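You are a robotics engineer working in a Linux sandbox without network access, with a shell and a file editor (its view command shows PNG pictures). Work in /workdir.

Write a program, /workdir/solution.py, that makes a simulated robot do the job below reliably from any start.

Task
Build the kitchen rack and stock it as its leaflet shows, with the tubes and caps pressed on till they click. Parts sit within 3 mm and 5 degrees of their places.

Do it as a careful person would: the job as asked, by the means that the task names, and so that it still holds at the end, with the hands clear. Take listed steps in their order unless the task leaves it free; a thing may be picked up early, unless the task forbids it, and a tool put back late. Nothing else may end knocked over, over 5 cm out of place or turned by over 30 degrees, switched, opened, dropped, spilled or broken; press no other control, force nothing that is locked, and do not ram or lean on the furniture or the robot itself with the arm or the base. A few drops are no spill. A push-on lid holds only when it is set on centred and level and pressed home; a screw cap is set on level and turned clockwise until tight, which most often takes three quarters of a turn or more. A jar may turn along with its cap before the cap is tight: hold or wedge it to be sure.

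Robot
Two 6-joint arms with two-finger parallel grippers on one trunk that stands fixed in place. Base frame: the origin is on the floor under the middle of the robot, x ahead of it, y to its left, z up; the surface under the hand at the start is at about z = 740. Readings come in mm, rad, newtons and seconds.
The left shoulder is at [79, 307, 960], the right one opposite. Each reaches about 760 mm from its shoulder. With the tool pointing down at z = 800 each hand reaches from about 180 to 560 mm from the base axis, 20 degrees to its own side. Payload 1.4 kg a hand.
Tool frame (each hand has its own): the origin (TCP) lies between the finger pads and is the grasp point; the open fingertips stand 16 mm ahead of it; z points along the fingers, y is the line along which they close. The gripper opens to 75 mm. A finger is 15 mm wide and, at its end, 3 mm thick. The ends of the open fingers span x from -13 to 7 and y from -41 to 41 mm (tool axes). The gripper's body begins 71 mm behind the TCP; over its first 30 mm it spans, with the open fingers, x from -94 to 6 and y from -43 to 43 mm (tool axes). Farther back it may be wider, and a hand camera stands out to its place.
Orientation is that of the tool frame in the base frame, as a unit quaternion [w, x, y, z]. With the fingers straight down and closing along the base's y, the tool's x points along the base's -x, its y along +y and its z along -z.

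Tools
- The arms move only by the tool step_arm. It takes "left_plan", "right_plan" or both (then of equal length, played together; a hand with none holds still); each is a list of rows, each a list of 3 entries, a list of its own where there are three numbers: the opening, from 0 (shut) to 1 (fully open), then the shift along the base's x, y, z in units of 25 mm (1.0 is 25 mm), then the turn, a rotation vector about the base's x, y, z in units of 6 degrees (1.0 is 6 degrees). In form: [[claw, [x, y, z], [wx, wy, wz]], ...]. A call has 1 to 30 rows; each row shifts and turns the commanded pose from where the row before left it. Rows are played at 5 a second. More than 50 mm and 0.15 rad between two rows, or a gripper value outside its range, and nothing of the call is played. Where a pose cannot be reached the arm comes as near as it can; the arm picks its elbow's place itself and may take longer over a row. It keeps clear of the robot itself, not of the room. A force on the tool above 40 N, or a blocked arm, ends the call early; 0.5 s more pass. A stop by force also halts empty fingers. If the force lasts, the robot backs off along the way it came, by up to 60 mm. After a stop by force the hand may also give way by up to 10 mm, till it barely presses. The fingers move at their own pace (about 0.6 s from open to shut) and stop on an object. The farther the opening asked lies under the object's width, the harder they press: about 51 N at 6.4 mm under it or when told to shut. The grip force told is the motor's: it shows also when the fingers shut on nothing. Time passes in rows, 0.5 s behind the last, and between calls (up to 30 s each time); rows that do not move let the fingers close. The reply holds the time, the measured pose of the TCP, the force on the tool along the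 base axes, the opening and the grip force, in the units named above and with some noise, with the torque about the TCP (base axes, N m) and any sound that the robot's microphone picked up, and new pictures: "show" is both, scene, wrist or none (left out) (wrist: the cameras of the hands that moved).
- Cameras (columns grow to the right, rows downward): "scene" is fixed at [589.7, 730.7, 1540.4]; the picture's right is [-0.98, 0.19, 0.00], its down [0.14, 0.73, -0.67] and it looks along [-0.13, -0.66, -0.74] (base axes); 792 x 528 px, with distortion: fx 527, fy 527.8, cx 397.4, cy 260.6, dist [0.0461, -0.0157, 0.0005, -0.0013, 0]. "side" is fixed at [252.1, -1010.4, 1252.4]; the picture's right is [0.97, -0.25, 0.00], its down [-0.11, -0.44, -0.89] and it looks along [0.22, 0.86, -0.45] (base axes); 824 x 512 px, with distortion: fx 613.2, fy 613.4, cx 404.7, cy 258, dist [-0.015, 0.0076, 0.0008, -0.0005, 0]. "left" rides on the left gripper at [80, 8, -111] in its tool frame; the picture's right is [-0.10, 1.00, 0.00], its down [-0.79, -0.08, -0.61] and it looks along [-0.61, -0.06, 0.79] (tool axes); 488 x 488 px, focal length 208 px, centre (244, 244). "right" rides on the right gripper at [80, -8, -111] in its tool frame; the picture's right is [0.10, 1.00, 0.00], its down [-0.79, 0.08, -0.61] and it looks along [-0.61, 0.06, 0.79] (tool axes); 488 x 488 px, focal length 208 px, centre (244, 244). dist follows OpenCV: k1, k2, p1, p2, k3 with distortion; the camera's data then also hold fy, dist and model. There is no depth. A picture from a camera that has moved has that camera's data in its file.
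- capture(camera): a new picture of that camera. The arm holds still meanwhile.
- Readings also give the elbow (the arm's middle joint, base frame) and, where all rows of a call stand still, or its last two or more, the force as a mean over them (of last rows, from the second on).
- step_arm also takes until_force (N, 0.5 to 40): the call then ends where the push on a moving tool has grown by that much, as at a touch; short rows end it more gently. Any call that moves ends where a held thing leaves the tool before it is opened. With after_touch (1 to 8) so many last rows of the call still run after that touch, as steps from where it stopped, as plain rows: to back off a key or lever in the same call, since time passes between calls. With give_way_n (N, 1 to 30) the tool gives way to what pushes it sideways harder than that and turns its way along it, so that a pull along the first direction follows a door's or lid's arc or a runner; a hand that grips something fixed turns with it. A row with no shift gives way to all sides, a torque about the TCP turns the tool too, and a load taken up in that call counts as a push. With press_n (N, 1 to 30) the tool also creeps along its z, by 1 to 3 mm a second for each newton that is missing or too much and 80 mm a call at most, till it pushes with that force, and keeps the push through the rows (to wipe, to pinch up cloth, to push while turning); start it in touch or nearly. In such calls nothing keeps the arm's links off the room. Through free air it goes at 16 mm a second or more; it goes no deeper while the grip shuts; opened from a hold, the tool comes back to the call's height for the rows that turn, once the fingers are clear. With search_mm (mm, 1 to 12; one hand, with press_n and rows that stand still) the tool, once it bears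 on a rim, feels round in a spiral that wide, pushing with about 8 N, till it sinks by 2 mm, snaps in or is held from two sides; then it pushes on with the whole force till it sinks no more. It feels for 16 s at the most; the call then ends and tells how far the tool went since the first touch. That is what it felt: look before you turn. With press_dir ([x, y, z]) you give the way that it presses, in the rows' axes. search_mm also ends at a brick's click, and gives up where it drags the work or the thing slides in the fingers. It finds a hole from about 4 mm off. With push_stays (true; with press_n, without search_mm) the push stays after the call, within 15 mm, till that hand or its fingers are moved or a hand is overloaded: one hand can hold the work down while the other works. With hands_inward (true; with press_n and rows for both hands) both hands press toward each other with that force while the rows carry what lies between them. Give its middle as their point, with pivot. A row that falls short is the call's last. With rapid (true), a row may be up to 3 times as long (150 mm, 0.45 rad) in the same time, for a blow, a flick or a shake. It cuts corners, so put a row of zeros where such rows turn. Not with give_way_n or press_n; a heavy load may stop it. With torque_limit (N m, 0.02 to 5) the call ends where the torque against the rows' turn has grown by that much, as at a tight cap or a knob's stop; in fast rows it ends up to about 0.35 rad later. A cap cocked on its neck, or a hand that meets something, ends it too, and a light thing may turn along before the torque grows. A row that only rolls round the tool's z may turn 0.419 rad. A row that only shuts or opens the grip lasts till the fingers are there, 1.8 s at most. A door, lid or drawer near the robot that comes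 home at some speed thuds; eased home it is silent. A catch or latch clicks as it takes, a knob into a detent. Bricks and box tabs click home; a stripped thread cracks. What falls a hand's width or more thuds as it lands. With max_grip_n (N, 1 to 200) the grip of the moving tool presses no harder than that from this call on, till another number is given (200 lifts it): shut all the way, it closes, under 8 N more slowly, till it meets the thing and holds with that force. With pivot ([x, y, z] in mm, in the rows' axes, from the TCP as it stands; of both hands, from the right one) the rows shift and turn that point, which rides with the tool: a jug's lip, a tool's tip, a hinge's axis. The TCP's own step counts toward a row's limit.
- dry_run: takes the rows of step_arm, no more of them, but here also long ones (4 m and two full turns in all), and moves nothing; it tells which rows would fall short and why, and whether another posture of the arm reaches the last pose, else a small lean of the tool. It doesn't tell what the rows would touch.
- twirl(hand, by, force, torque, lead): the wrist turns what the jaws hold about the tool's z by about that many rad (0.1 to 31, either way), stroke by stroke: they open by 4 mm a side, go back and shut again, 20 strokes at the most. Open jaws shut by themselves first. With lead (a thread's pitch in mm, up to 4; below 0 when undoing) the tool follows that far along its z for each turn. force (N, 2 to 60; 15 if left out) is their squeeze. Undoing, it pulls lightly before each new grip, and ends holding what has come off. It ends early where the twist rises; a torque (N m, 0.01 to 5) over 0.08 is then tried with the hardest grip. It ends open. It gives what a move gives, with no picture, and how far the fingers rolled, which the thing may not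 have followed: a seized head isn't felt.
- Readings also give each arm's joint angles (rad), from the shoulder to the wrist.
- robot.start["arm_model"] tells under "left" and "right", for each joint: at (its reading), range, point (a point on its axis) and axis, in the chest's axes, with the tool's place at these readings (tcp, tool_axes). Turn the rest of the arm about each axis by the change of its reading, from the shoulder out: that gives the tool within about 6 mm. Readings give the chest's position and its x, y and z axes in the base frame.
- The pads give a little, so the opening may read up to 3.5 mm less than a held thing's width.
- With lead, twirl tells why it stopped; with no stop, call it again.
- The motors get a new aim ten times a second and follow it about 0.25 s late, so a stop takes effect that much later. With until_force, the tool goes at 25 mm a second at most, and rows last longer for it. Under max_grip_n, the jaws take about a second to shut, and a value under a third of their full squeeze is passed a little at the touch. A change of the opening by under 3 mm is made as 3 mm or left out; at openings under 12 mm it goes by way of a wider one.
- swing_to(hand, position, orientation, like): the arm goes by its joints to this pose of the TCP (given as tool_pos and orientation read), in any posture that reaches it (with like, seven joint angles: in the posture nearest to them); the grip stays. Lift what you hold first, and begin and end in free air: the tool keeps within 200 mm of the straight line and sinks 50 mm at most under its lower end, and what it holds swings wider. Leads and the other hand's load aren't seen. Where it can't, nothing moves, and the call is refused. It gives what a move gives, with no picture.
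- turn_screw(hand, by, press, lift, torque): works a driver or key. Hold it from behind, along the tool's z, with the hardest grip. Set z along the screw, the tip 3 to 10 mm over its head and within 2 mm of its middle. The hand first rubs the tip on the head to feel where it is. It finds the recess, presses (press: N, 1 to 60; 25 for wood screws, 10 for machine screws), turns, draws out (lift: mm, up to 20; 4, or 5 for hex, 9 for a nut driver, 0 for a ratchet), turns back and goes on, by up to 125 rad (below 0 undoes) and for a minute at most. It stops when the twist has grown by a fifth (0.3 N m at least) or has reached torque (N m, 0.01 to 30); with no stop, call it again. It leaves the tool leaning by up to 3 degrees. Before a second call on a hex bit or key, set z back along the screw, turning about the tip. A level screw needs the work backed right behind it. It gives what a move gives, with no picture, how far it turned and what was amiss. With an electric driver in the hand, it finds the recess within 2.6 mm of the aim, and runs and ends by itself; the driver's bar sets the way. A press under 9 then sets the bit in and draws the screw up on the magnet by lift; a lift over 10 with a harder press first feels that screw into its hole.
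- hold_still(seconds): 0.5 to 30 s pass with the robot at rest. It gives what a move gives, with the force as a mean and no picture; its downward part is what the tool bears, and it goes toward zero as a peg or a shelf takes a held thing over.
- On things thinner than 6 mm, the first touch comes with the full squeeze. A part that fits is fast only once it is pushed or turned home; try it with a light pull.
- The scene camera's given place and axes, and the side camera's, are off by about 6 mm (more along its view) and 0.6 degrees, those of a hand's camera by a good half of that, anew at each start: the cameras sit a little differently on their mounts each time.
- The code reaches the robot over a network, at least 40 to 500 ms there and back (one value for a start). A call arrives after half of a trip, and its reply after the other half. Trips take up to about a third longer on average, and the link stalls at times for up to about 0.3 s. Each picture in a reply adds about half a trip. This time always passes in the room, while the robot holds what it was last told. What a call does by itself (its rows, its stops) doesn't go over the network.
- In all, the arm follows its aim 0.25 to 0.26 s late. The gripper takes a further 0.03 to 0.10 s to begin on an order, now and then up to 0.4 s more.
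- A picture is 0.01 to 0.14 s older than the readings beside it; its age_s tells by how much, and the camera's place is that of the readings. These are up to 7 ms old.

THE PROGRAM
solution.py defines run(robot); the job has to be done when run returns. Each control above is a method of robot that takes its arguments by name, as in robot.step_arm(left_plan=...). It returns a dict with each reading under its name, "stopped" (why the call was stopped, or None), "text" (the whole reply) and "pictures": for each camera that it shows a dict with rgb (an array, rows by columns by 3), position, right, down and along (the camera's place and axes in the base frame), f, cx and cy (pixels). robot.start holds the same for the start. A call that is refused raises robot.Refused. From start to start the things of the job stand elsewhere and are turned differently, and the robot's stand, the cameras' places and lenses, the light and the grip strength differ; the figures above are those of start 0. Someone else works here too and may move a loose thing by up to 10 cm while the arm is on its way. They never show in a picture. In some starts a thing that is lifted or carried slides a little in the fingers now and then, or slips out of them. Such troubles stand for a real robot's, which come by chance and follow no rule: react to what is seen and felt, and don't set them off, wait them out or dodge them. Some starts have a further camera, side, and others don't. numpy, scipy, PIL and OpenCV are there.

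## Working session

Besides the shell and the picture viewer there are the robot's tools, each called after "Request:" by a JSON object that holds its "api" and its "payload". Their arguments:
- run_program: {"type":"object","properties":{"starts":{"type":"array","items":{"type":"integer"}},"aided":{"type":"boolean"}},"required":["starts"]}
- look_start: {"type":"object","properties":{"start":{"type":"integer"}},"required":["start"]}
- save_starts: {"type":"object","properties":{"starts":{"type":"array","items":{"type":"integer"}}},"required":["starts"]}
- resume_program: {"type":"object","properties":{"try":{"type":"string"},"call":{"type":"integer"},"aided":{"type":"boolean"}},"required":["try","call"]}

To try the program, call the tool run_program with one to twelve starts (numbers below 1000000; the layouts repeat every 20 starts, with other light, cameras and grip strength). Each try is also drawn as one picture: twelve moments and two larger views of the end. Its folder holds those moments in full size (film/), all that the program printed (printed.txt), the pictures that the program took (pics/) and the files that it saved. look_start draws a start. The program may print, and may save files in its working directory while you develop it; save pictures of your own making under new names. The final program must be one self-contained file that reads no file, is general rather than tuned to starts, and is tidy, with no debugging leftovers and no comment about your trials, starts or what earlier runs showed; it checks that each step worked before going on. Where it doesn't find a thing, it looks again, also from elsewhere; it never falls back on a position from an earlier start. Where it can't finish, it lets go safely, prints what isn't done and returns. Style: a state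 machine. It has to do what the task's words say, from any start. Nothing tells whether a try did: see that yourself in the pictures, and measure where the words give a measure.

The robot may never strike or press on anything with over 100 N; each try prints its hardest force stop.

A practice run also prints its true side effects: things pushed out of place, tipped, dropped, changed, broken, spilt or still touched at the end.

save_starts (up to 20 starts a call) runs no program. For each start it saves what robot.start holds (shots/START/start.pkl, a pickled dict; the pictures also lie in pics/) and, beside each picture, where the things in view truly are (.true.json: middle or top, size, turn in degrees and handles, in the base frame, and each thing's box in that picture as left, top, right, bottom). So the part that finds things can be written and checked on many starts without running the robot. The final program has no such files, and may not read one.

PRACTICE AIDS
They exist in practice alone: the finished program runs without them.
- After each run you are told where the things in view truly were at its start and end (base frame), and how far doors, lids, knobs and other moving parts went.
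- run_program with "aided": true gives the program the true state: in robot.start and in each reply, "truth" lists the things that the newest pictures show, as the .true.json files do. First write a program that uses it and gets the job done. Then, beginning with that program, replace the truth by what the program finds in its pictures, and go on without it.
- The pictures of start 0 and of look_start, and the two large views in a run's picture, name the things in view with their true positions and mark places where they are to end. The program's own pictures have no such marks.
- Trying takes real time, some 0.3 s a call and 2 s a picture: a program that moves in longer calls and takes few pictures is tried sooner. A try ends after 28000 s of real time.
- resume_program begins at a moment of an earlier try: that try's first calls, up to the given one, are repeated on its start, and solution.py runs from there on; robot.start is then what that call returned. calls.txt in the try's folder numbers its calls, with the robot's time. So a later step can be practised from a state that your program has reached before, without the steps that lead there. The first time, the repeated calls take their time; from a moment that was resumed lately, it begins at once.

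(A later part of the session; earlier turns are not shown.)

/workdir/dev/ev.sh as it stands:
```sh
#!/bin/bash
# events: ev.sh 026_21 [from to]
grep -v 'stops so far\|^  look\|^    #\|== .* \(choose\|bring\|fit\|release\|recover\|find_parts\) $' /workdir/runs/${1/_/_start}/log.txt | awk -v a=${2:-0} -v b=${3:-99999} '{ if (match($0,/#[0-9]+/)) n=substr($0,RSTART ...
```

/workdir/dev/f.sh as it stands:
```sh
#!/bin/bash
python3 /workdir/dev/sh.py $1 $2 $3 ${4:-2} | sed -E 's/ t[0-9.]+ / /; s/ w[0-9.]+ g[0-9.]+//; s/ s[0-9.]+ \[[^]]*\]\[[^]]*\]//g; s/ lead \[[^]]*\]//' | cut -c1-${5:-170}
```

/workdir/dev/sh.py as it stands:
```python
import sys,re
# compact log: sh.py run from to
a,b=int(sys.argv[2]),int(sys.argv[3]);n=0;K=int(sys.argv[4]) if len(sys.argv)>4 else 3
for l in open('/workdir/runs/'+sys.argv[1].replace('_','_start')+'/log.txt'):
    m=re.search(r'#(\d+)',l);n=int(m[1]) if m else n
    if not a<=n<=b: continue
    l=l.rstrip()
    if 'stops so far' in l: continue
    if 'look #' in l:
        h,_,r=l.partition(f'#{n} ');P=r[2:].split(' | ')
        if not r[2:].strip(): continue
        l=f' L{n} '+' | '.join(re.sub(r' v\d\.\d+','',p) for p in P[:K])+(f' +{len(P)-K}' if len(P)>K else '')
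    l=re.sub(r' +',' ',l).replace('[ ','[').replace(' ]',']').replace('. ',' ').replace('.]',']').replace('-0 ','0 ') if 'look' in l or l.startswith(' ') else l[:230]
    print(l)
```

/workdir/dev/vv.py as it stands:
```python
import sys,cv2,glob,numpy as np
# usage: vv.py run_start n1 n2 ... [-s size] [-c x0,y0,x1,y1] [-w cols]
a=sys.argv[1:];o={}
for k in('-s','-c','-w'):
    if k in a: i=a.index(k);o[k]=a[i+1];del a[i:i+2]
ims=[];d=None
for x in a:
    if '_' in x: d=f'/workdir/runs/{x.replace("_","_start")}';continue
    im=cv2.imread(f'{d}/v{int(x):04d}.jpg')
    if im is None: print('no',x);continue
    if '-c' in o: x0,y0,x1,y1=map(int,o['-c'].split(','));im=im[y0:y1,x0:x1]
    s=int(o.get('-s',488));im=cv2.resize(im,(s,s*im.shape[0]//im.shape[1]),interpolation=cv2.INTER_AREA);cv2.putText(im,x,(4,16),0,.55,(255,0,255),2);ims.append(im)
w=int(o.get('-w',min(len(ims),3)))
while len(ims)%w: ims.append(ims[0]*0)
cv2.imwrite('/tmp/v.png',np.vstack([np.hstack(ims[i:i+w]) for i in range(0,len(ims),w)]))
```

```bash
cd /workdir; cat src/p7_plan.py src/p7z_planner.py
```

```text
# ---------------------------------------------------------------- choosing grips

HOVER = 45.0
# Near full stretch the joints' friction reads as a great force, which stops the arm.
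LEAST_SLACK = 7.0
HALF_TURN = spin(2, np.array([0, np.pi]))
FIRM_PRESS, MOST_LEAD = 38, 105

# The leaflet: each step's part, the tray that it goes on, and its places there.
STEPS = [("long tube", "base", PEGS + 60.5 * Z), ("blue box", "base", [TRAY_FLOOR * Z]), ("beige shelf", "base", [103 * Z]),
         ("short tube", "beige shelf", PEGS + 48 * Z), ("pink box", "beige shelf", [TRAY_FLOOR * Z]),
         ("orange shelf", "beige shelf", [78 * Z]), ("cap", "orange shelf", PEGS + TRAY_RIM * Z),
         ("yellow box", "orange shelf", [TRAY_FLOOR * Z])]


def clicks(kind):
    """Whether a part of this kind is pressed onto a peg."""
    return family(kind) in ("tube", "cap")


def rack_at(site):
    """For each step, the poses that its parts have in a rack whose base has this pose."""
    poses = {"base": [site]}
    for kind, tray, places in STEPS:
        poses[kind] = [poses[tray][0] @ shift(*place) for place in places]
    return poses


def rack_before(site, kind):
    """The solids that stand while a part of this kind is fetched."""
    poses = rack_at(site)
    built = list(poses)[:list(poses).index(kind) + clicks(kind)]
    return [(SHAPES[k], pose) for k in built for pose in poses[k]]


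def rack_outline(site, kind):
    """A generous block round all that stands while a part of this kind is fetched."""
    top = max(apply(pose, shape.corners)[:, 2].max() for shape, pose in rack_before(site, kind))
    return slab(TRAY_HALF[0] + 10, TRAY_HALF[1] + 10, top + 8 - site[2, 3]), site


def pinch(point, turn, down, reach):
    """The tool's pose with its pads on a point and its fingertips reach mm further down."""
    dx, _, dz = down @ turn[:3, :3]
    lowest = max(7 * dx, -4.7 * dx) + FINGERTIP * dz
    from_tip = (dx + FINGERTIP * dz - lowest + reach) / (dx / 4 + dz)
    return shift(*point) @ turn @ shift(from_tip / 4 - 1, 0, from_tip - FINGERTIP)


class Grips:
    """The ways to hold one kind of part, as poses of the tool in the part's axes, each with a cost."""

    def __init__(self, kind):
        shape, self.family = SHAPES[kind], family(kind)
        top, rows = shape.high[2], []
        if self.family == "tube":
            self.width, self.opening = 2 * TUBE_RADIUS, 40.0
            for lean, at in itertools.product((-28, -22, -15, 0, 15, 30, 40, 48, 55), (0, top - 24, top - 14)):
                if lean < 10 or at == 0:
                    rows.append(((0, 0, at), aimed(0, (90 + lean) * DEG), X, 8.0, at / 30))
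            rows += [((0, 0, 10 - top), aimed(0, (90 + lean) * DEG), X, 8.0, 4) for lean in (40, 48, 55)]
            rows += [((0, 0, top - 8), aimed(0, lean * DEG), -Z, 8.0, 6) for lean in (0, 25)]
        elif self.family == "cap":
            self.width, self.opening = 2 * CAP_RADIUS, 42.0
            rows = [((0, 0, 12), aimed(0, lean * DEG), -Z, 9.0 - 3 * (lean > 50), abs(lean - 25) / 40)
                    for lean in (-10, 0, 10, 20, 30, 38, 44, 48, 52, 55)]
            rows += [((0, 0, 12), aimed(0, lean * DEG), -Z, reach, 3) for lean, reach in ((-30, 9), (-42, 8), (-50, 7.5), (62, 9), (70, 9.5))]
            rows += [((0, 0, 9), aimed(0, lean * DEG), Z, 8.0, 3) for lean in (-132, -140, 150)]
            rows += [((0, 0, 10.5), aimed(0, s * lean * DEG), s * X, 8.0, 3) for lean in (60, 85, 110, 130) for s in (1, -1)]
        elif self.family == "box":
            self.width, self.opening = BOX_WIDTH, FULL_OPENING
            for lean, at in itertools.product((-25, -12, 0, 12, 25, 35, 45, 52, 60), (0, -20, -45)):
                rows.append(((at, 0, top - 14), aimed(0, lean * DEG), -Z, 15.0, (at / 22) ** 2 + abs(lean) / 90))
        else:
            self.width, self.opening = TRAY_WALL, 20.0
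            a, b = np.array(TRAY_HALF) - TRAY_WALL / 2
            for lean, side in itertools.product((-20, 0, 15, 30, 40, 48, 55), (1, -1)):
                turn = aimed(0, lean * DEG)
                rows += [((at, side * b, 13), turn, -Z, 7.0, (at / 30) ** 2) for at in (0, -25, -50)]
                rows += [((side * a, at, 13), spin(2, np.pi / 2) @ turn, -Z, 7.0, 0.7 + (at / 25) ** 2) for at in (0, -20)]
        self.points = np.array([row[0] for row in rows], float)
        self.poses = np.array([pinch(*row[:4]) for row in rows])
        self.costs = np.array([row[4] for row in rows])

    def alike(self, upright):
        """Turns that leave the part looking the same."""
        round_about = spin(2, np.arange(0, 360, 12) * DEG)
        if self.family == "tube":
            over = spin(0, np.array([0, np.pi]))
            return (over[:, None] @ round_about).reshape(-1, 4, 4) if upright else over
        return round_about if self.family == "cap" else HALF_TURN

    def slants(self, picking):
        """Ways to meet the part, as (turn, opening, cost); a tube met out of square turns into line as the fingers shut."""
        found = [(frame(), self.opening, 0)]
        if clicks(self.family):
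            found.append((frame(), self.width + 9, 2))
        if self.family == "tube" and picking:
            found += [(spin(0, s * a * DEG), opening, cost) for a, opening, cost in ((15, 55, 2), (30, 68, 4), (45, 75, 8)) for s in (1, -1)]
        return found

    def tools(self, pose, slant):
        """The tool's poses for every symmetry and grip, with the part at the pose."""
        about = frame(p=self.points)
        return pose @ self.alike(abs(pose[2, 2]) > 0.7)[:, None] @ (about @ slant @ inverse(about) @ self.poses)


GRIPS = {kind: Grips(kind) for kind in SHAPES}


@functools.cache
def blindness(kind, side):
    """For each grip on a shelf, a cost for how little of the tubes and the tray below the hand's camera sees past it."""
    poses, (tube, tray) = rack_at(frame()), ("long tube", "base") if kind == "beige shelf" else ("short tube", "beige shelf")
    along = np.outer(np.linspace(-1, 1, 8), Z * SHAPES[tube].high[2])
    marks = np.vstack([apply(pose, along) for pose in poses[tube]] + [apply(poses[tray][0], around(24) * (*TRAY_HALF, 0) * 1.1 + Z * TRAY_RIM)])
    held, hand, seen = moved(poses[kind][0], 18 * Z), hand_shape(TRAY_WALL), []
    for tool in held @ GRIPS[kind].poses:
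        to_camera = inverse(tool @ camera_mount(side))
        local = apply(to_camera, marks)
        shows = np.abs(local[:, :2]).max(1) < 1.1 * local[:, 2]
        for shape, pose in (SHAPES[kind], to_camera @ held), (hand, to_camera @ tool):
            shows &= shape.depth(inverse(pose)[:3, 3], unit(local) @ pose[:3, :3]) > norm(local)
        seen.append(shows.sum())
    return np.interp(seen, (0, 4, 8, 16), (14, 3.5, 1.5, 0))


def hazard(arm, tools, opening, width, space, target, pressing, least_slack):
    """How tight it is to lower the hand to each pose, and to press there; infinite where it can't be done."""
    q, slack = arm.joints(tools)
    slack = np.minimum(slack, arm.joints(moved(tools, Z * HOVER))[1] + 4)
    cost = np.where(slack > least_slack, np.interp(slack, (7, 14, 25, 40), (8, 3, 0.7, 0)), np.inf)
    if pressing and (able := np.isfinite(cost)).any():
        pressed = bearing_down(arm.side, q[able], np.zeros(3), FIRM_PRESS)
        lead = norm((link_frames(arm.side, pressed)[-1] - tools[able])[:, :3, 3])
        from_stand = Space([(ROBOT_STAND, frame())]).gaps(*arm.balls(pressed, width)).min(1)
        cost[able] += np.where((from_stand > 5) & (joint_slack(pressed) > 0), np.maximum(lead - MOST_LEAD + 20, 0) / 14, np.inf)
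    if (able := np.isfinite(cost)).any():
        places, radii = arm.balls(q[able], opening)
        finger = np.arange(len(radii)) < 2 * len(FINGER_BALLS)
        tip = finger & (radii < 4)
        on_the_way = places + Z * np.array([0, 14, 28, HOVER])[:, None, None, None]
        shut = arm.balls(q[able], min(opening, width))[0]
        room = space.gaps(np.concatenate([on_the_way, shut[None]]), radii, within=22).min(0) + 6 * tip
        room = np.minimum(room, places[..., 2] - radii - TABLE_Z + np.where(tip, 20, 4 * finger)).min(1)
        own = target.gaps(places, radii, within=5)
        fits = (own > np.where(finger, 0.5, 4)).all(1) & ((places[..., 2] - radii).min(1) > TABLE_Z + 0.8) & (room > 7)
        cost[able] += np.where(fits, 6 * (1 - np.minimum(room, 20) / 20) ** 2, np.inf)
    return cost


class Stance:
    """For each grip, an arm's best way to a part at a pose: its cost, and the tool's pose in the part's axes."""

    def __init__(self, arm, kind, pose, space, picking=False, on_rack=False, least_slack=LEAST_SLACK):
        grips, pressing = GRIPS[kind], on_rack and clicks(kind)
        self.arm, self.pose, n = arm, pose, len(grips.costs)
        self.cost, self.local, self.opening = np.full(n, np.inf), np.zeros((n, 4, 4)), np.zeros(n)
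        target = Space([(SHAPES[kind], pose)])
        for slant, opening, extra in grips.slants(picking and abs(pose[2, 2]) < 0.7):
            tools, worth = grips.tools(pose, slant), np.flatnonzero(self.cost > extra)
            cost = hazard(arm, tools[:, worth], opening, grips.width, space, target, pressing, least_slack) + extra
            if pressing:
                camera_above_peg = (tools[:, worth] @ arm.camera.local)[..., 2, 3] - pose[2, 3] - SHAPES[kind].low[2]
                cost += np.interp(camera_above_peg, (-20, 0, 25), (8, 4, 0))
            for column, g in enumerate(worth):
                best = cost[:, column].argmin()
                if cost[best, column] < self.cost[g]:
                    self.cost[g], self.local[g], self.opening[g] = cost[best, column], inverse(pose) @ tools[best, g], opening
        if on_rack and family(kind) == "shelf":
            self.cost += blindness(kind, arm.side)


# ---------------------------------------------------------------- deciding what to move where

Move = collections.namedtuple("Move", "cost part arm grip hold opening goal turn release tray place rest beyond", defaults=[None, 0])
Tow = collections.namedtuple("Tow", "cost part arm handle hook way swept")
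FINGERTIP_POINT = np.array([1, 0, FINGERTIP])
HARD = 13


def shoulder(arm):
    return np.array([60, 300 * arm.side, TABLE_Z])


def cheapest(moves):
    return min((move for move in moves if np.isfinite(move.cost)), key=lambda move: move.cost, default=None)


def ways_to_set(part):
    """Poses in which to let go of a part on the table, each with the pose that it settles in; the usual one first.

    A cap is turned over in steps of a quarter, each a little short, since the hand can't lean any farther."""
    toppled = part.kind == "cap" and part.pose[2, 2] < 0.7
    return [(on_table(part.kind, spin(1, tilt * DEG) @ frame(rest[:3, :3])), rest)
            for rest in ways_to_lie(part.kind)[:None if part.raised or toppled else 1] for tilt in ((0, 15, -15) if toppled else (0,))]


def handles(part, rack):
    """Points on a part's top edge by which it can be slid along, each with the way that it then goes; in the part's axes.

    Among the ways of a small part are those along the rack's walls, against which it may have rolled."""
    shape, up = part.shape, part.pose[2, :3]
    if family(part.kind) == "box":
        a, b, top = shape.high
        return [(np.array(edge), s * way) for s in (1, -1)
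                for edge, way in [((-s * a, 0, top), X)] + [((along, -s * b, top), Y) for along in np.linspace(-78, 78, 7)]]
    if not shape.small:
        a, b = np.array(TRAY_HALF) - TRAY_WALL
        return [(np.array(edge), s * way) for s in (1, -1)
                for edge, way in [((s * a, 0, TRAY_RIM), X)] + [((along, s * b, TRAY_RIM), Y) for along in (-50, 0, 50)]]
    ways = (inverse(part.pose) @ rack.pose @ spin(2, np.arange(12) * np.pi / 6))[:, :3, 0]
    if part.kind == "cap":
        return [(shape.middle + (up - way) * CAP_RADIUS, way) for way in ways]
    faces = [Z, -Z, np.cross(up, Z), np.cross(Z, up)] * (not part.upright)
    return [(up * TUBE_RADIUS - face * (shape.corners @ face).max(), ways[(ways @ face).argmax()]) for face in faces]


def dragged(shape, pose, point, step, count):
    """The poses of a part that is slid along by one of its points."""
    poses, c2 = [], (0.92 * shape.radius) ** 2
    for _ in range(count):
        p = (pose[:3, :3] @ point) * (1, 1, 0) * (not shape.small)
        v = (c2 * step + p * (p @ step)) / (c2 + p @ p)
        pose = frame(p=pose[:3, 3] + v) @ spin(2, np.cross(p, v)[2] / c2) @ frame(pose[:3, :3])
        poses.append(pose)
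    return np.array(poses)


def best_hook(arm, part, edge, way, space):
    """How to set the shut fingers behind an edge of a part, or over it, to slide it this way: the effort and the tool's pose."""
    at, fine = apply(part.pose, edge[None])[0], 1 + part.shape.small
    azimuth, tilt, roll, depth = (a.ravel() for a in np.meshgrid(
        np.linspace(-90, 90, 8 * fine - 3) * DEG, np.array([5, 25, 40, 50, 55, 60, 65, 70]) * DEG, np.arange(0, 360, 90 / fine) * DEG, (6, 2)))
    turns = aimed(heading(at - shoulder(arm)) + azimuth, tilt) @ spin(2, roll)
    hooked = turns[:, :3, 2] @ -unit(way) > 0.55
    tips = np.where(hooked[:, None], turns[:, :3, 2] * 9 / np.sin(tilt)[:, None] - Z, -8 * unit(way) - depth[:, None] * Z)
    hooks = frame(p=at + tips) @ turns @ shift(*-FINGERTIP_POINT)
    q, slack = arm.joints(moved(hooks, np.vstack([np.linspace(0 * way, way, 4), 15 * Z, 30 * Z])[:, None]))
    effort = (np.maximum(tilt / DEG - 50, 0) / 4 + np.abs(azimuth) + (6 - depth) / 2 + 2 * hooked * np.cos(roll) ** 2
              + np.interp(slack.min(0), (2, 8, 20), (6, 3, 0)))
    room = np.where(slack.min(0) > 2, 20.0, 0)
    for stage, joints in enumerate(q):
        if not (able := room > 7.5).any():
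            break
        places, radii = arm.balls(joints[able], 0)
        tip = radii < 6
        gaps = np.minimum(space.gaps(places, radii, within=25), places[..., 2] - radii - TABLE_Z) + 6 * tip
        if stage == 0:
            gaps *= Space([(part.shape, part.pose)]).gaps(places, radii, within=5) + 9 * tip * hooked[able, None] > 0.5
        room[able] = np.minimum(room[able], gaps.min(1))
    effort += np.where(room > 7.5, (20 - room) / 5, np.inf)
    return effort.min(), hooks[effort.argmin()]


class Planner:
    """Works out the next move from where the parts are."""

    def __init__(self, cell):
        self.cell, self.site, self.failures = cell, None, collections.Counter()
        self.slot_stances, self.checked, self.bad_sites = {}, {}, []

    def part(self, kind):
        return next(p for p in self.cell.parts if p.kind == kind)

    @property
    def stock(self):
        """The parts that are yet to go on the rack."""
        return [p for p in self.cell.loose if p.kind != "base" and p.sure]

    def open_places(self, kind, tray, places):
        taken = [p.local[:3, 3] for p in self.cell.parts if p.kind == kind and p.parent is not None]
        return [place for place in places if all(norm(place - t) > 30 for t in taken)]

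    def next_step(self):
        return next((step for step in STEPS if self.open_places(*step)), None)

    def pickings(self, part, space=None, pose=None, least_slack=LEAST_SLACK):
        space, pose = space or self.cell.space(without=[part]), part.pose if pose is None else pose
        return [Stance(arm, part.kind, pose, space, picking=True, least_slack=least_slack) for arm in self.cell.arms]

    def gripping_cost(self, part, space=None, pose=None, least_slack=LEAST_SLACK):
        return min((picking.cost + GRIPS[part.kind].costs / 2).min() + self.failures[part, picking.arm] * (pose is None)
                   for picking in self.pickings(part, space, pose, least_slack))

    def join(self, part, picking, placing, tray=None, place=None):
        """The best move that takes a part and sets it down in one grip; what has failed before costs more."""
        grips = GRIPS[part.kind]
        cost = picking.cost + placing.cost + grips.costs + [3 * self.failures[part, picking.arm, g] for g in range(len(grips.costs))]
        g = cost.argmin()
        return Move(cost[g] + self.failures[part, picking.arm] + self.cell.idle(picking.arm), part, picking.arm, g,
                    picking.local[g], picking.opening[g], placing.pose, placing.local[g] @ inverse(grips.poses[g]), placing.opening[g], tray, place)

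    def choose_site(self):
        """A place that both arms reach well, with few parts on it and room behind it."""
        base = self.part("base")
        x, y, turn = np.meshgrid(np.arange(340, 481, 10), np.arange(-140, 141, 10), (-10, 0, 10, 80, 90, 100))
        sites = (shift(x, y) @ spin(2, turn * DEG) @ ways_to_lie("base")[0]).reshape(-1, 4, 4)
        pegs, sideways = apply(sites, PEGS)[..., 0], np.abs(sites[:, 1, 3])
        cost = (np.maximum(275 - pegs.min(1), 0) / 20 + np.maximum(pegs.max(1) - 460, 0) / 25
                + np.maximum(sideways + 0.8 * pegs.max(1) - 465, 0) / 20 + sideways / 150)
        for site in self.bad_sites:
            cost += np.interp(norm(sites[:, :3, 3] - site[:3, 3]), (30, 90), (6, 0))
        for part in self.stock:
            gap = (base.shape.distance(apply(inverse(sites) @ part.pose, part.shape.balls[:, :3])) - part.shape.balls[:, 3]).min(1)
            cost += np.interp(gap, (18, 22, 70), (2, 0.9, 0)) * (1 + 3 * (family(part.kind) == "shelf"))
        self.settle_on(sites[cost.argmin()])

    def settle_on(self, site):
        """Notes how the arms can reach each place in a rack that stands there."""
        self.site, self.checked = site, {}
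        for kind, poses in rack_at(site).items():
            others = [[s for s in rack_before(site, kind) if norm(s[1][:3, 3] - pose[:3, 3]) > 1] for pose in poses]
            self.slot_stances[kind] = [[Stance(arm, kind, pose, Space(solids + [(ROBOT_STAND, frame())]), on_rack=True)
                                        for arm in self.cell.arms] for pose, solids in zip(poses, others)]

    def fetching_cost(self, part, pose):
        """How hard it will be to bring a part from this pose to its worst place, with the rack as high as it is by then."""
        order = [step[0] for step in STEPS]
        gone = [p for p in self.cell.parts if p is part or p not in self.stock or order.index(p.kind) <= order.index(part.kind)]
        pickings = self.pickings(part, self.cell.space(without=gone, more=[rack_outline(self.site, part.kind)]), pose, 16)
        return max(min((a.cost + b.cost + GRIPS[part.kind].costs).min() for a, b in zip(pickings, placings))
                   for placings in self.slot_stances[part.kind])

    def awkward(self):
        """The parts that have to be brought closer or into the open before the rack grows."""
        for part in self.stock:
            if part not in self.checked or norm(self.checked[part][0] - part.place) > 8:
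                self.checked[part] = part.place, self.fetching_cost(part, part.pose)
        return [p for p in self.stock if self.checked[p][1] > HARD or p.raised]

    def in_the_way(self, shape, poses, margin):
        """The loose parts that a solid at these poses would come close to."""
        return [p for p in self.stock if clearance(Space([(p.shape, p.pose)]), shape, poses, margin).min() < margin]

    def put_aside(self, part, keep_free=()):
        """A move to a free spot from which the part can later be fetched; None if there is none."""
        pickings = [p for p in self.pickings(part) if np.isfinite(p.cost).any()]
        return next(filter(None, (self.find_spot(part, pickings, *way, keep_free) for way in ways_to_set(part))), None)

    def find_spot(self, part, pickings, held, rest, keep_free):
        cell, shape = self.cell, part.shape
        space = cell.space(without=[part], more=[(SHAPES["base"], self.site), *keep_free])
        usual = np.allclose(rest, ways_to_lie(part.kind)[0])
        halfway = not usual and (part.raised or part.pose[2, 2] < -0.7)
        turns = (0, 35, -35, 90) if part.kind != "cap" else (0,) if usual else (0, 180, 90, -90)
        spots, options = TABLE_GRID[8:60:3, ::3].reshape(-1, 3), []
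        spots = spots[on_grid(cell.to_edge, spots) > shape.radius + 35]
        for picking, turn in itertools.product(pickings, np.array(turns) * DEG):
            away = spots - shoulder(picking.arm)
            near = (norm(away) > 250) & (norm(away) < 560) & (np.abs(heading(away)) < 65 * DEG)
            places = frame(p=spots[near] * (1, 1, 0)) @ spin(2, heading(away[near]) + turn)
            room = clearance(space, shape, places @ rest, 80)
            from_rack = clearance(Space([(SHAPES["base"], self.site)]), shape, places @ rest, 130)
            cost = ((80 - room) / 10 + (130 - from_rack) / 20 + np.maximum(norm(away[near]) - 430, 0) / 40 + 3 * usual * abs(np.sin(turn))
                    + norm(spots[near] - part.place) / 200 + picking.cost.min() + cell.idle(picking.arm))
            options += [(c, picking, place) for c, r, place in zip(cost, room, places) if r > 18]
        tried, moves = [], []
        for cost, picking, place in sorted(options, key=lambda option: option[0]):
            if len(tried) < 40 and len(moves) < 4 and all(norm((place - t)[:3] * (40, 40, 40, 1)).sum() > 45 for t in tried):
                tried.append(place)
                move = self.join(part, picking, Stance(picking.arm, part.kind, place @ held, cell.space(without=[part])))
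                if np.isfinite(move.cost) and (later := 0 if halfway else self.fetching_cost(part, place @ rest)) < HARD - 3:
                    moves.append(move._replace(cost=move.cost + cost + later, rest=place @ rest))
        return cheapest(moves)

    def set_base(self):
        """The move that brings the base to its site, or makes room for that; None if there is none."""
        base, blockers = self.part("base"), self.in_the_way(SHAPES["base"], self.site[None], 18)
        if blockers:
            return self.clear_away(blockers)
        space = self.cell.space(without=[base])
        return cheapest(self.join(base, picking, Stance(picking.arm, "base", self.site, space))._replace(rest=self.site)
                        for picking in self.pickings(base)) or self.work_loose(base)

    def mount(self):
        """The best move for the leaflet's next step, far places first."""
        kind, tray, places = self.next_step()
        tray, moves = self.part(tray), []
        parts = [p for p in self.stock if p.kind == kind]
        pickings = [self.pickings(p) for p in parts]
        for place in self.open_places(kind, tray, places):
            goal = tray.pose @ shift(*place)
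            for i, arm in enumerate(self.cell.arms):
                placing = Stance(arm, kind, goal, self.cell.space(without=parts[:len(parts) == 1]), on_rack=True)
                moves += [self.join(p, picking[i], placing, tray, place) for p, picking in zip(parts, pickings)]
        return cheapest(move._replace(cost=move.cost - move.goal[0, 3] / 100 + 2 * self.failures[kind, tuple(move.place)]) for move in moves)

    def sweeps(self, part):
        """Ways to slide a part well into reach, as (cost, handle's number, edge, step, poses); what is loose may be moved first."""
        cell, shape, found = self.cell, part.shape, []
        fixed = Space(cell.solids([part] + self.stock * (not part.raised)))
        least = min(clearance(fixed, shape, part.pose) - 2, 12)
        tools = inverse(part.pose) @ GRIPS[part.kind].tools(part.pose, frame()).reshape(-1, 4, 4)
        for (handle, (edge, way)), aside in itertools.product(enumerate(handles(part, cell.rack)), (0,) if shape.small else (-30, -15, 0, 15, 30)):
            step = 10 * spin(2, aside * DEG)[:3, :3] @ unit(part.pose[:3, :3] @ way * (1, 1, 0))
            poses = dragged(shape, part.pose, edge, step, 26)
            counts = np.array([3, 5, 8, 11, 15, 20, 26])
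            free = np.logical_and.accumulate(clearance(fixed, shape, poses) > least)[counts - 1]
            slack = np.max([arm.joints(poses[counts - 1, None] @ tools)[1] for arm in cell.arms], (0, 2))
            for count in counts[free & (slack > 35) & (on_grid(cell.to_edge, poses[counts - 1, :3, 3]) > 30)][:4]:
                cost = count / 3 + norm(np.cross(edge, way)[2:]) / 40 * (not shape.small) + (aside / 20) ** 2 + self.failures[part, handle]
                found.append((cost, handle, edge, step, poses[:count]))
        return sorted(found, key=lambda sweep: sweep[0])

    def tow(self, part):
        """A move that slides a part to where it can be gripped, or makes room for that; None if there is none."""
        cell, tows = self.cell, []
        for cost, handle, edge, step, swept in self.sweeps(part)[:80]:
            blockers = [p for p in self.in_the_way(part.shape, swept, 14) if p is not part and not part.raised
                        and np.diff(clearance(Space([(p.shape, p.pose)]), part.shape, np.r_[[part.pose], swept])).min() < -2]
            if len(tows) < 6 and self.gripping_cost(part, cell.space(without=[part, *blockers]), swept[-1], 25) < 6:
                for arm in cell.arms:
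                    space = Space(cell.solids([part, *blockers]) + [(ROBOT_STAND, frame())])
                    effort, hook = best_hook(arm, part, edge, step * len(swept), space)
                    if np.isfinite(effort):
                        tows.append((Tow(cost + effort + 4 * len(blockers), part, arm, handle, inverse(part.pose) @ hook, step * len(swept), swept), blockers))
        moves = (self.clear_away(blockers, [(part.shape, pose) for pose in tow.swept[::3]]) if blockers else tow
                 for tow, blockers in sorted(tows, key=lambda each: each[0].cost))
        return next(filter(None, moves), None)

    def note_failure(self, move):
        if isinstance(move, Tow):
            self.failures[move.part, move.handle] += 2
        else:
            self.failures.update([(move.part, move.arm, move.grip), (move.part, move.arm)])
            if move.tray is not None:
                self.failures[move.part.kind, tuple(move.place)] += 1

    def clear_away(self, parts, keep_free=()):
        """The best move that puts one of these parts aside; None if there is none."""
        return next(filter(None, (self.put_aside(part, keep_free) for part in sorted(parts, key=lambda p: p.shape.radius))), None)

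    def make_room(self, part, margin=35):
        return self.clear_away([p for p in self.in_the_way(part.shape, part.pose[None], margin) if p is not part], [(part.shape, part.pose)])

    def work_loose(self, part):
        """A move after which a part that is hard to grip is less so; None if there is no need or no way."""
        if self.gripping_cost(part) < HARD:
            return None
        crowded = self.gripping_cost(part, Space([])) < HARD and not part.raised
        return (crowded and self.make_room(part)) or self.tow(part)

    def gather(self):
        """A move that brings an awkward part closer or into the open; None if there is no need or no way."""
        for part in sorted(self.awkward(), key=lambda p: (not p.raised, p.shape.radius)):
            if move := self.work_loose(part) or self.put_aside(part):
                return move
        return None

    def next_move(self):
        """What to do next; None if no way is seen."""
        base = self.part("base")
        if self.site is None:
            self.choose_site()
        off_site = norm(base.place - self.site[:3, 3]) + 120 * norm(np.cross(base.pose[:3, 0], self.site[:3, 0]))
        if off_site > 35 and not self.cell.carried_by(base):
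            move = self.set_base()
            if move is None:
                self.bad_sites.append(self.site)
                self.site = None
            return move
        if off_site > 8:
            self.settle_on(base.pose)
        move = self.gather() or self.mount()
        if move is None:
            self.checked.clear()
            needed = [p for p in self.stock if p.kind == self.next_step()[0]]
            move = self.gather() or next(filter(None, (self.make_room(p, margin) for margin in (35, 90) for p in needed)), None)
        return move
```

```bash
cd /workdir/dev; ./ev.sh 032_72 640 830 70; ls ../runs/032_start72 | grep -v '^[vs][0-9]\|^ck'
```

```text
#643 orange shelf right cost -3 from [563 -518 752] to [382 -0 925] beige shelf grip 58 open 20/20 sl 171 50
#671 cap right cost -3 from [385 -207 739] to [467 -73 943] orange shelf grip 4 open 42/42 sl 132 88
#710 cap left cost -2 from [329 178 739] to [489 40 943] orange shelf grip 4 open 42/42 sl 55 59
#746 cap left cost -1 from [676 231 739] to [298 74 943] orange shelf grip 5 open 42/42 sl 38 98
 ?? #790 stopped in row 4 (left hand): the force on the tool passed its limit at 41 N (the readings are from after the stop); the commanded pose is no
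 !! #790 stopped in row 4 (left hand): the force on the tool passed its limit at 41 N (the readings are from after the stop); the commanded pose is no
fit: the rack is not where it stood
calls.txt
film
film.png
log.txt
pics
printed.txt
solution.py
```

```bash
cd /workdir/dev; ./f.sh 032_72 740 852 1 200 | head -90
```

```text
 #740 miss [-4.2 2 -3.2] [0.7 1.3 -0.4] F[1.2 -0.7 16.8]
 !! #742 snap
 #742 miss [-4.2 2.3 -5.2] [1 1.7 -0.3] F[-1.8 1 18.6]
 #743 miss [-0.7 -0.6 2.4] [0 0.1 -0.4] F[-3.5 2 -4.8]
== #743 release
 #744 miss [-0.6 -0.5 2.1] [0 0.1 -0.4] F[-2.8 2.2 -2.4]
 L746 orange s q0.92 n41 T[-2 2 -2]y1t0/0 +3
== #746 choose
== #746 take cap left cost -1.1 from [676.2 231.5 739.7] to [298.6  74.4 943.7] orange shelf grip 5 at [ 0.  0. 12.] open 42.0/42.0 z [0.61, -0.04, -0.79] -> z [0.21, -0.58, -0.79] x [-0.26, 0.74, -0.
 L748 cap q0.93 n30 s0.5 f0.83 [0.8 1.2 -0.1][0 -0.1 0] T[-5 1 0]t0/0
 L750 cap q0.92 n29 s0.9 f0.75 [0.1 0.4 0.3][0.1 -0.1 -0] T[-5 1 0]t0/0
 #752 F[-5.1 0.7 2.8]
 L754 cap q0.83 n17 T[-3 2 0]t1/1
== #754 bring
 L756 cap q0.93 n17 T[-1 1 0]t1/1 +4
 L759 cap q0.93 n17 T[-1 1 -1]t1/0 +4
 L762 cap q0.93 n16 T[-2 1 -2]t1/1 +4
== #767 fit
 #768 miss [-1 0.7 13.3] [0.2 0 0.1] F[3.7 -2.3 1.8]
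 #769 miss [-0.9 0.6 12.9] [0.2 0.1 0.1] F[0.8 -0.8 2.3]
 #770 miss [-0.5 -0.3 9.5] [-0.1 -0.1 -0] F[0.9 -0.5 2.3]
 #771 miss [-0.5 -0.3 3.9] [-0.2 -0.2 0] F[0.8 -0.7 2.2]
 #772 miss [-0.2 -0.2 2.9] [-0.4 0 0] F[0.4 -1.5 2]
 #774 miss [-2 2.7 -1.4] [0 0.6 0.2] F[-0.4 -1.1 12.6]
 #776 miss [-2.5 3.4 -3.3] [0.2 0.9 0.3] F[0.5 -1.2 17.5]
 #778 miss [-3.8 4.3 -6.5] [0.5 1.3 0.2] F[1.1 -2.1 16.8]
 #780 miss [-5.3 4.8 -8.3] [0.8 1.4 0.2] F[2.2 -1.2 19.1]
 #782 miss [-5.3 5 -9.3] [1.1 1.8 0.2] F[0 -0.8 22.6]
 #784 miss [-5.5 5.2 -10.3] [1.2 2 0.2] F[-2.4 0.5 27.4]
 #786 miss [-6.1 5.7 -10.7] [1.4 2 0] F[2.8 -1.4 31.4]
 #788 miss [-6.3 5.9 -11.2] [1.4 2.1 0.1] F[4.9 -2.5 38.2]
 ?? #790 stopped in row 4 (left hand): the force on the tool passed its limit at 41 N (the readings are from after the stop); the commanded pose is now the measured one
 !! #790 stopped in row 4 (left hand): the force on the tool passed its limit at 41 N (the readings are from after the stop); the commanded pose is now the measured one
 #790 miss [-1.1 1.2 -3.3] [-0.1 0.4 -0] F[2.6 -1.6 41]
 #791 miss [-1.7 -0.7 -2.8] [-0.6 0.5 -0.4] F[-2.5 3.8 17.6]
 #792 miss [-2.8 2.1 22.7] [1.1 1.6 -0] F[-1.8 2.2 -4.1]
 #793 miss [-3.8 1.1 22.6] [1.3 1.4 -0.1] F[2 0.3 -0.4]
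 #794 miss [-3.9 1 22.7] [1.3 1.4 0.1] F[1.3 0.2 -1.8]
 L794 cap q0.92 n16 T[-1 2 -2]t3/2 +5
 #795 miss [-2.7 0.2 19.9] [0.9 0.7 0.3] F[3.8 -1.2 -0.1]
 #796 miss [1.6 -3.3 19.6] [0.1 -0.3 0.2] F[1.9 -0.9 0.2]
 #797 miss [2.9 -4.3 20.2] [-0.2 -0.6 0.2] F[0.5 -0.2 0.9]
 L797 cap q0.93 n16 T[-2 2 -1]t1/1 +5
 #798 miss [2.6 -4.4 34] [-1 -1 -0.5] F[-2.8 3.4 -4.4]
 #799 miss [2.2 -3.4 27.3] [0.1 0.1 -0.3] F[-1.9 1.8 -3.2]
 #800 miss [2.2 -3.3 27.2] [0.1 0.1 -0.3] F[-1.7 2.4 -2.3]
 L800 cap q0.92 n16 T[-1 3 -1]t2/0 +5
 #801 miss [-3 -0.2 18.8] [0.8 1.3 0.2] F[3.2 -1.5 -0.2]
 #802 miss [0.5 -3.2 18.5] [0.3 0.3 0.1] F[2 -1 1.2]
 #803 miss [1.3 -3.9 18.5] [0.1 0.1 0.2] F[3.6 -1.4 0.3]
fit: the rack is not where it stood
 L803 cap q0.92 n16 T[-2 2 -1]t2/0 +5
== #803 recover
 L807 cap NO q0.06 n16 T[-1 1 1]t39/1 +3
 #815 F[-1.7 -0.2 19.8]
 L817 cap NO q0.16 n18 T[-39 57 28]t30/0 +1
 L822 orange s NO q0.15 n111 T[-11 35 -80]y1t0/0 +81
 L826 orange s NO q0.20 n143 T[-11 35 -80]y1t0/0 +81
== #826 find_parts
 L834 cap NO q0.45 n21 s2.7 +1
 L838 cap NO q0.87 n20 s6.0
 L840 cap NO q0.83 n19 s3.1 f0.81
== #840 choose
== #840 take cap left cost 5.5 from [545.2 341.8 761.2] to [488.  272.  739.8] table grip 3 at [ 0.  0. 12.] open 42.0/42.0 z [0.35, 0.08, -0.93] -> z [0.34, -0.02, -0.94] x [-0.94, 0.06, -0.34] slack
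 L843 yellow b NO q0.93 n30 s1.6 f0.07 [1.3 1.2 -1.2][0 -0.1 -0.2] T[-3 -1 0]y0t0/0 +1
 L845 yellow b NO q0.92 n27 s1.5 f0.05 [0.3 1 -1.2][-0.1 0 -0.3] T[-3 -1 0]y0t0/0 +1
 #851 F[3.4 0 -0.1]
take: the grip on the cap failed
== #851 recover
```

View /workdir/runs/032_start72/film.png

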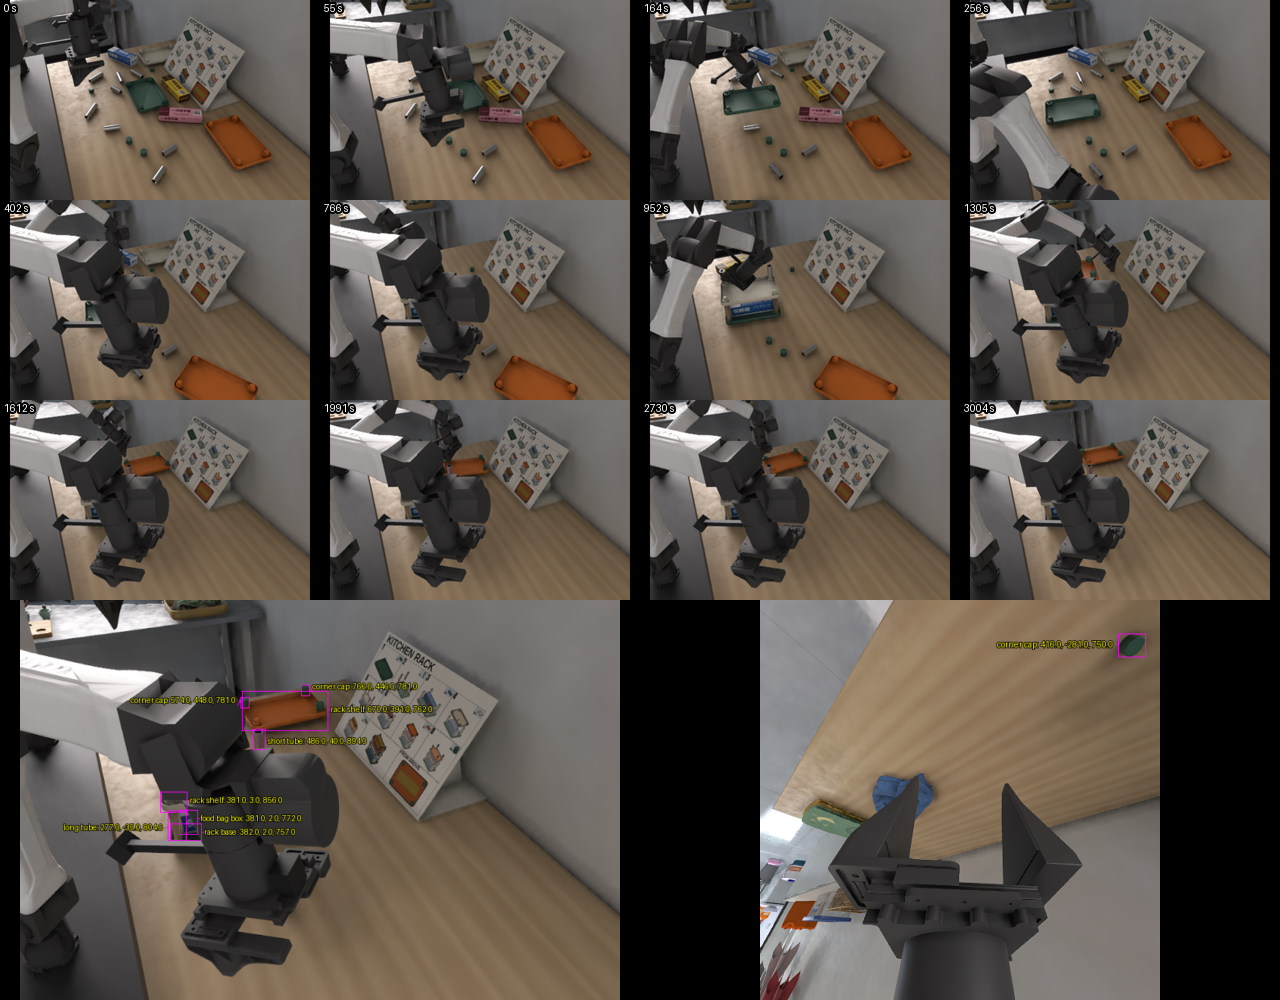

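```bash
cd /workdir/dev; grep -n 'snap\|heard' ../runs/032_start72/log.txt | tail -12 | cut -c1-250; sed -n '775,795p' ../runs/032_start72/calls.txt | cut -c1-260; cat trace.py | head -80
```

```text
168:   !! #223 t448.1  snap
193:   !! #260 t503.7  snap
215:   !! #295 t561.0  snap
238:   !! #329 t619.9  snap
358:   !! #487 t862.4  snap
390:   !! #538 t957.0  snap
413:   !! #577 t1016.2  snap
435:   !! #610 t1069.1  snap
497:   !! #706 t1227.0  snap
521:   !! #742 t1286.5  snap
775 1336.8 s dry_run
776 1338.3 s step_arm
777 1338.4 s dry_run
778 1339.9 s step_arm
779 1340.0 s dry_run
780 1341.5 s step_arm
781 1341.6 s dry_run
782 1343.1 s step_arm
783 1343.2 s dry_run
784 1344.7 s step_arm
785 1344.8 s dry_run
786 1346.3 s step_arm
787 1346.4 s dry_run
788 1347.9 s step_arm
789 1348.0 s dry_run
790 1349.3 s step_arm
791 1351.0 s step_arm
792 1352.6 s step_arm
793 1353.5 s step_arm
794 1354.5 s step_arm
795 1356.2 s step_arm


# ================= DEV TRACE
import sys,os,pickle,time,traceback,io
np.set_printoptions(precision=1,suppress=True,linewidth=220)
_NAME={'base':'rack base','beige shelf':'rack shelf','orange shelf':'rack shelf','cap':'corner cap','blue box':'food bag box','pink box':'glove box','yellow box':'baking paper box'}
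class _Spy:
    def __init__(s,r): s.r=r;s.start=s.last=r.start;s.Refused=r.Refused;s.n=0;s.npic=0
    def __getattr__(s,k):
        f=getattr(s.r,k)
        def g(**kw):
            s.n+=1;r=f(**kw)
            if k=='dry_run':
                if 'fall short' in r['text']: print(f'   ?? #{s.n} dry',r['text'][:200])
                return r
            s.last=r
            x=' / '.join(l for l in r['text'].split('\n') if not l.startswith(('left_','right_','chest','t:','left joints','right joints','truth','heard','stops so far')) and l.strip())[:300]
            if x: print(f'   ?? #{s.n}',x)
            if r.get('stopped') or r.get('heard'): print(f'   !! #{s.n} t{r["t"]}',r.get('stopped') or '',r.get('heard') or '')
            return r
        return g
def _truth(c,t):
    mid=apply(t.pose,t.shape.middle[None])[0]
    T=[x for x in c.robot.last.get('truth',[]) if x['name']==_NAME.get(t.kind,t.kind)]
    x=min(T,key=lambda x:norm(np.array(x['centre'])-mid),default=None)
    if x is None or norm(x['centre']-mid)>120: return ''
    return f"T{(x['centre']-mid).round().astype(int)}"+(f"y{(x['yaw']-heading(t.pose[:3,0])/DEG+90)%180-90:.0f}" if t.shape.radius>60 else '')+f"t{x['tilt']}/{np.degrees(np.arccos(np.clip(t.pose[2,2],-1,1))):.0f}"
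_S=dict(fits=[],pic=None,c=None)
def _flush():
    pic,F,c=_S['pic'],_S['fits'],_S['c']
    if pic is None: return
    rgb=pic.rgb;im=cv2.resize(np.clip((rgb[...,::-1]/max(np.percentile(rgb,99),1))**.8*240,0,255).astype('uint8'),None,fx=2,fy=2,interpolation=cv2.INTER_CUBIC)
    for f in F:
        if not len(f.outline.points): continue
        uv=f.outline.pixels(f.pose);met=getattr(f,'met',np.zeros(len(uv)))
        if len(met)!=len(uv): met=np.zeros(len(uv))
        for u,b,m in zip(uv,f.outline.border,met): cv2.circle(im,tuple(np.int32(np.clip((u+.5)*2-.5,-99,2000)*16)),15,((0,255,0) if b else (255,255,0)) if m>.4 else (0,0,255),-1,cv2.LINE_AA,4)
    cv2.imwrite(f'v{pic.n:04d}.jpg',im,[cv2.IMWRITE_JPEG_QUALITY,85])
    txt=[f"{f.kind[:8]}{'' if f.acc else ' NO'} q{f.quality:.2f} n{f.count:.0f} s{f.surprise:.1f}{getattr(f,'v','')} {f.step[:3]}{np.degrees(f.step[3:])} {f.tr}" for f in F if f.count and f.kind!='probe']
    if _S.get('state') in('look_around','find_parts'): txt=[t.split(' [')[0] for t in txt if ' NO' in t]
    print(f'  look #{pic.n} {pic.camera.kind[0]}',' | '.join(txt));_S['pic']=None;_S['fits']=[]
def _patch():
    fi,fa,pi,pl=Fit.__init__,Fit.accept,Cell.picture,Cell.play
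    def init(s,picture,thing,*a,**k):
        fi(s,picture,thing,*a,**k);s.acc=False;s.kind=thing.kind;s.tr=_truth(_S['c'],thing) if _S['c'] and thing.kind in SHAPES else ''
        if picture is _S['pic'] and thing.kind!='probe': _S['fits'].append(s)
    def acc(s):
        fa(s);s.acc=True;s.tr=_truth(_S['c'],s.thing) if _S['c'] and s.thing.kind in SHAPES else ''
    def pic(s,reply,camera):
        _flush()
        with open(f's{s.robot.n:04d}.pkl','wb') as o: _P(o).dump((s,camera,{k:v for k,v in reply.items() if k!='pictures'},{k:v for k,v in reply['pictures'][camera.kind].items() if k!='rgb'},cv2.imencode('.png',reply['pictures'][camera.kind]['rgb'])[1],getattr(_S.get('job'),'move',None)))
        p=pi(s,reply,camera);p.n=s.robot.n;_S.update(pic=p,c=s);return p
    def play(s,arm,commands=(),*a,**k):
        _flush();r=pl(s,arm,commands,*a,**k)
        if _S.get('state') in('fit','tow') or 'claw' in k:
            m=_S['job'].move;miss=''
            if arm.held is not None and hasattr(m,'turn'):
                G=s.over(m,0)@m.part.local;miss=f'miss {(m.part.pose-G)[:3,3]} {np.degrees(twist_of(m.part.pose@inverse(G))[3:])}'
            print(f"    #{s.robot.n} t{r['t']} {miss} lead {(arm.command-arm.reading)[:3,3]} F{arm.force} w{arm.opening} g{r[arm.name+'_grasp_force']}")
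        return r
    Fit.__init__,Fit.accept,Cell.picture,Cell.play=init,acc,pic,play
    ju=Colours.judge
    def judge(s,pose):
        v=ju(s,pose)
        if _S['fits'] and _S['fits'][-1].outline.shape is s.shape and not hasattr(_S['fits'][-1],'v'): _S['fits'][-1].v=f' f{v.filled:.2f} v{v.in_view:.2f}'
        return v
    Colours.judge=judge
    st=Job.step
    def step(s,state):
        _flush();_S.update(state=state.__name__,job=s,c=s.cell);R=s.robot
        if state.__name__ in('choose','take','bring','fit','tow','find_parts','recover','finish','release','check'): _save(s,state.__name__,f'ck{R.n:04d}_{state.__name__}.pkl')
        m=s.move;d=''
        if state.__name__=='take':
            P=m.part.pose@m.hold;Q=m.goal@m.turn@GRIPS[m.part.kind].poses[m.grip]
            d=f"{m.part.kind} {m.arm.name} cost {m.cost:.1f} from {m.part.place} to {m.goal[:3,3]} {m.tray.kind if m.tray else 'table'} grip {m.grip} at {GRIPS[m.part.kind].points[m.grip]} open {m.opening}/{m.release} z {P[:3,2].round(2).tolist()} -> z {Q[:3,2].round(2).tolist()} x {Q[:3,0].round(2).tolist()} slack {m.arm.joints(P)[1]:.0f} {m.arm.joints(Q)[1]:.0f}"
        if state.__name__=='tow': d=f"{m.part.kind} {m.arm.name} {m.part.place} way {m.way} z {(m.part.pose@m.hook)[:3,2].round(2).tolist()}"
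        print(f"== #{R.n} t{R.last['t']} {state.__name__} {d}")
        r=st(s,state);_flush();return r
    Job.step=step
class _P(pickle.Pickler):
```

```bash
cd /workdir/dev; python3 vv.py 032_72 762 794 797 803 -s 488 -w 4; grep -n '#7[89][0-9]' ../runs/032_start72/log.txt | cut -c1-260 | head -30
```

```text
546:    #780 t1341.5 miss [-5.3  4.8 -8.3] [0.8 1.4 0.2] lead [-33.1  35.6 -26.4] F[ 2.2 -1.2 19.1] w22.6 g59.8
547:    #782 t1343.1 miss [-5.3  5.  -9.3] [1.1 1.8 0.2] lead [-39.4  40.3 -28.7] F[ 0.  -0.8 22.6] w22.6 g59.3
548:    #784 t1344.7 miss [ -5.5   5.2 -10.3] [1.2 2.  0.2] lead [-44.5  46.2 -30.6] F[-2.4  0.5 27.4] w22.6 g59.2
549:    #786 t1346.3 miss [ -6.1   5.7 -10.7] [1.4 2.  0. ] lead [-48.9  51.9 -33. ] F[ 2.8 -1.4 31.4] w22.6 g59.0
550:    #788 t1347.9 miss [ -6.3   5.9 -11.2] [1.4 2.1 0.1] lead [-53.8  58.  -34.6] F[ 4.9 -2.5 38.2] w22.6 g59.3
551:   ?? #790 stopped in row 4 (left hand): the force on the tool passed its limit at 41 N (the readings are from after the stop); the commanded pose is now the measured one
552:   !! #790 t1349.3 stopped in row 4 (left hand): the force on the tool passed its limit at 41 N (the readings are from after the stop); the commanded pose is now the measured one 
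553:    #790 t1349.3 miss [-1.1  1.2 -3.3] [-0.1  0.4 -0. ] lead [0. 0. 0.] F[ 2.6 -1.6 41. ] w22.6 g58.7
554:    #791 t1351.0 miss [-1.7 -0.7 -2.8] [-0.6  0.5 -0.4] lead [ 0.  -1.4  0.2] F[-2.5  3.8 17.6] w22.6 g58.3
555:    #792 t1352.6 miss [-2.8  2.1 22.7] [ 1.1  1.6 -0. ] lead [ 4.1 -5.4 10.1] F[-1.8  2.2 -4.1] w22.6 g59.0
556:    #793 t1353.5 miss [-3.8  1.1 22.6] [ 1.3  1.4 -0.1] lead [ 8.6 -8.9 12.8] F[ 2.   0.3 -0.4] w22.6 g59.1
557:    #794 t1354.5 miss [-3.9  1.  22.7] [1.3 1.4 0.1] lead [ 8.6 -8.8 12.7] F[ 1.3  0.2 -1.8] w22.6 g59.3
558:  look #794 l cap q0.92 n16 s0.6 [ 0.3 -0.  -0. ][-0.  -0.1 -0. ] T[-1  2 -2]t3/2 | orange s NO q0.44 n122 s7.3 [ 5.2 -1.5  7.4][-0.2 -1.7 -1.7] T[-6  6 16]y1t3/0 | orange s NO q0.50 n117 s6.8 [  7.1 -17.6   7.6][-0.6 -0.5  3.2] T[-6  6 16]y1t3/0 | beige s
559:    #795 t1356.2 miss [-2.7  0.2 19.9] [0.9 0.7 0.3] lead [ 12.2 -11.6  14.7] F[ 3.8 -1.2 -0.1] w22.6 g59.3
560:    #796 t1357.0 miss [ 1.6 -3.3 19.6] [ 0.1 -0.3  0.2] lead [ 11.3 -11.5  14.5] F[ 1.9 -0.9  0.2] w22.6 g58.8
561:    #797 t1358.1 miss [ 2.9 -4.3 20.2] [-0.2 -0.6  0.2] lead [ 10.  -10.6  14. ] F[ 0.5 -0.2  0.9] w22.6 g58.9
562:  look #797 l cap q0.93 n16 s0.6 [ 0.5 -0.  -0.2][-0.  -0.1 -0. ] T[-2  2 -1]t1/1 | orange s NO q0.34 n128 s4.6 [-0.1 -1.7  3.4][-0.2 -0.  -0. ] T[ 2  1 17]y1t1/0 | orange s q0.61 n118 s5.6 [ 14.9 -29.8   1.5][ 0.8 -0.2 -0.5] T[-7 33 17]y1t1/0 | beige sh N
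563:    #798 t1360.3 miss [ 2.6 -4.4 34. ] [-1.  -1.  -0.5] lead [ 9.1 -9.  12.4] F[-2.8  3.4 -4.4] w22.6 g58.4
564:    #799 t1361.2 miss [ 2.2 -3.4 27.3] [ 0.1  0.1 -0.3] lead [ 7.8 -8.5 11.2] F[-1.9  1.8 -3.2] w22.6 g58.9
```

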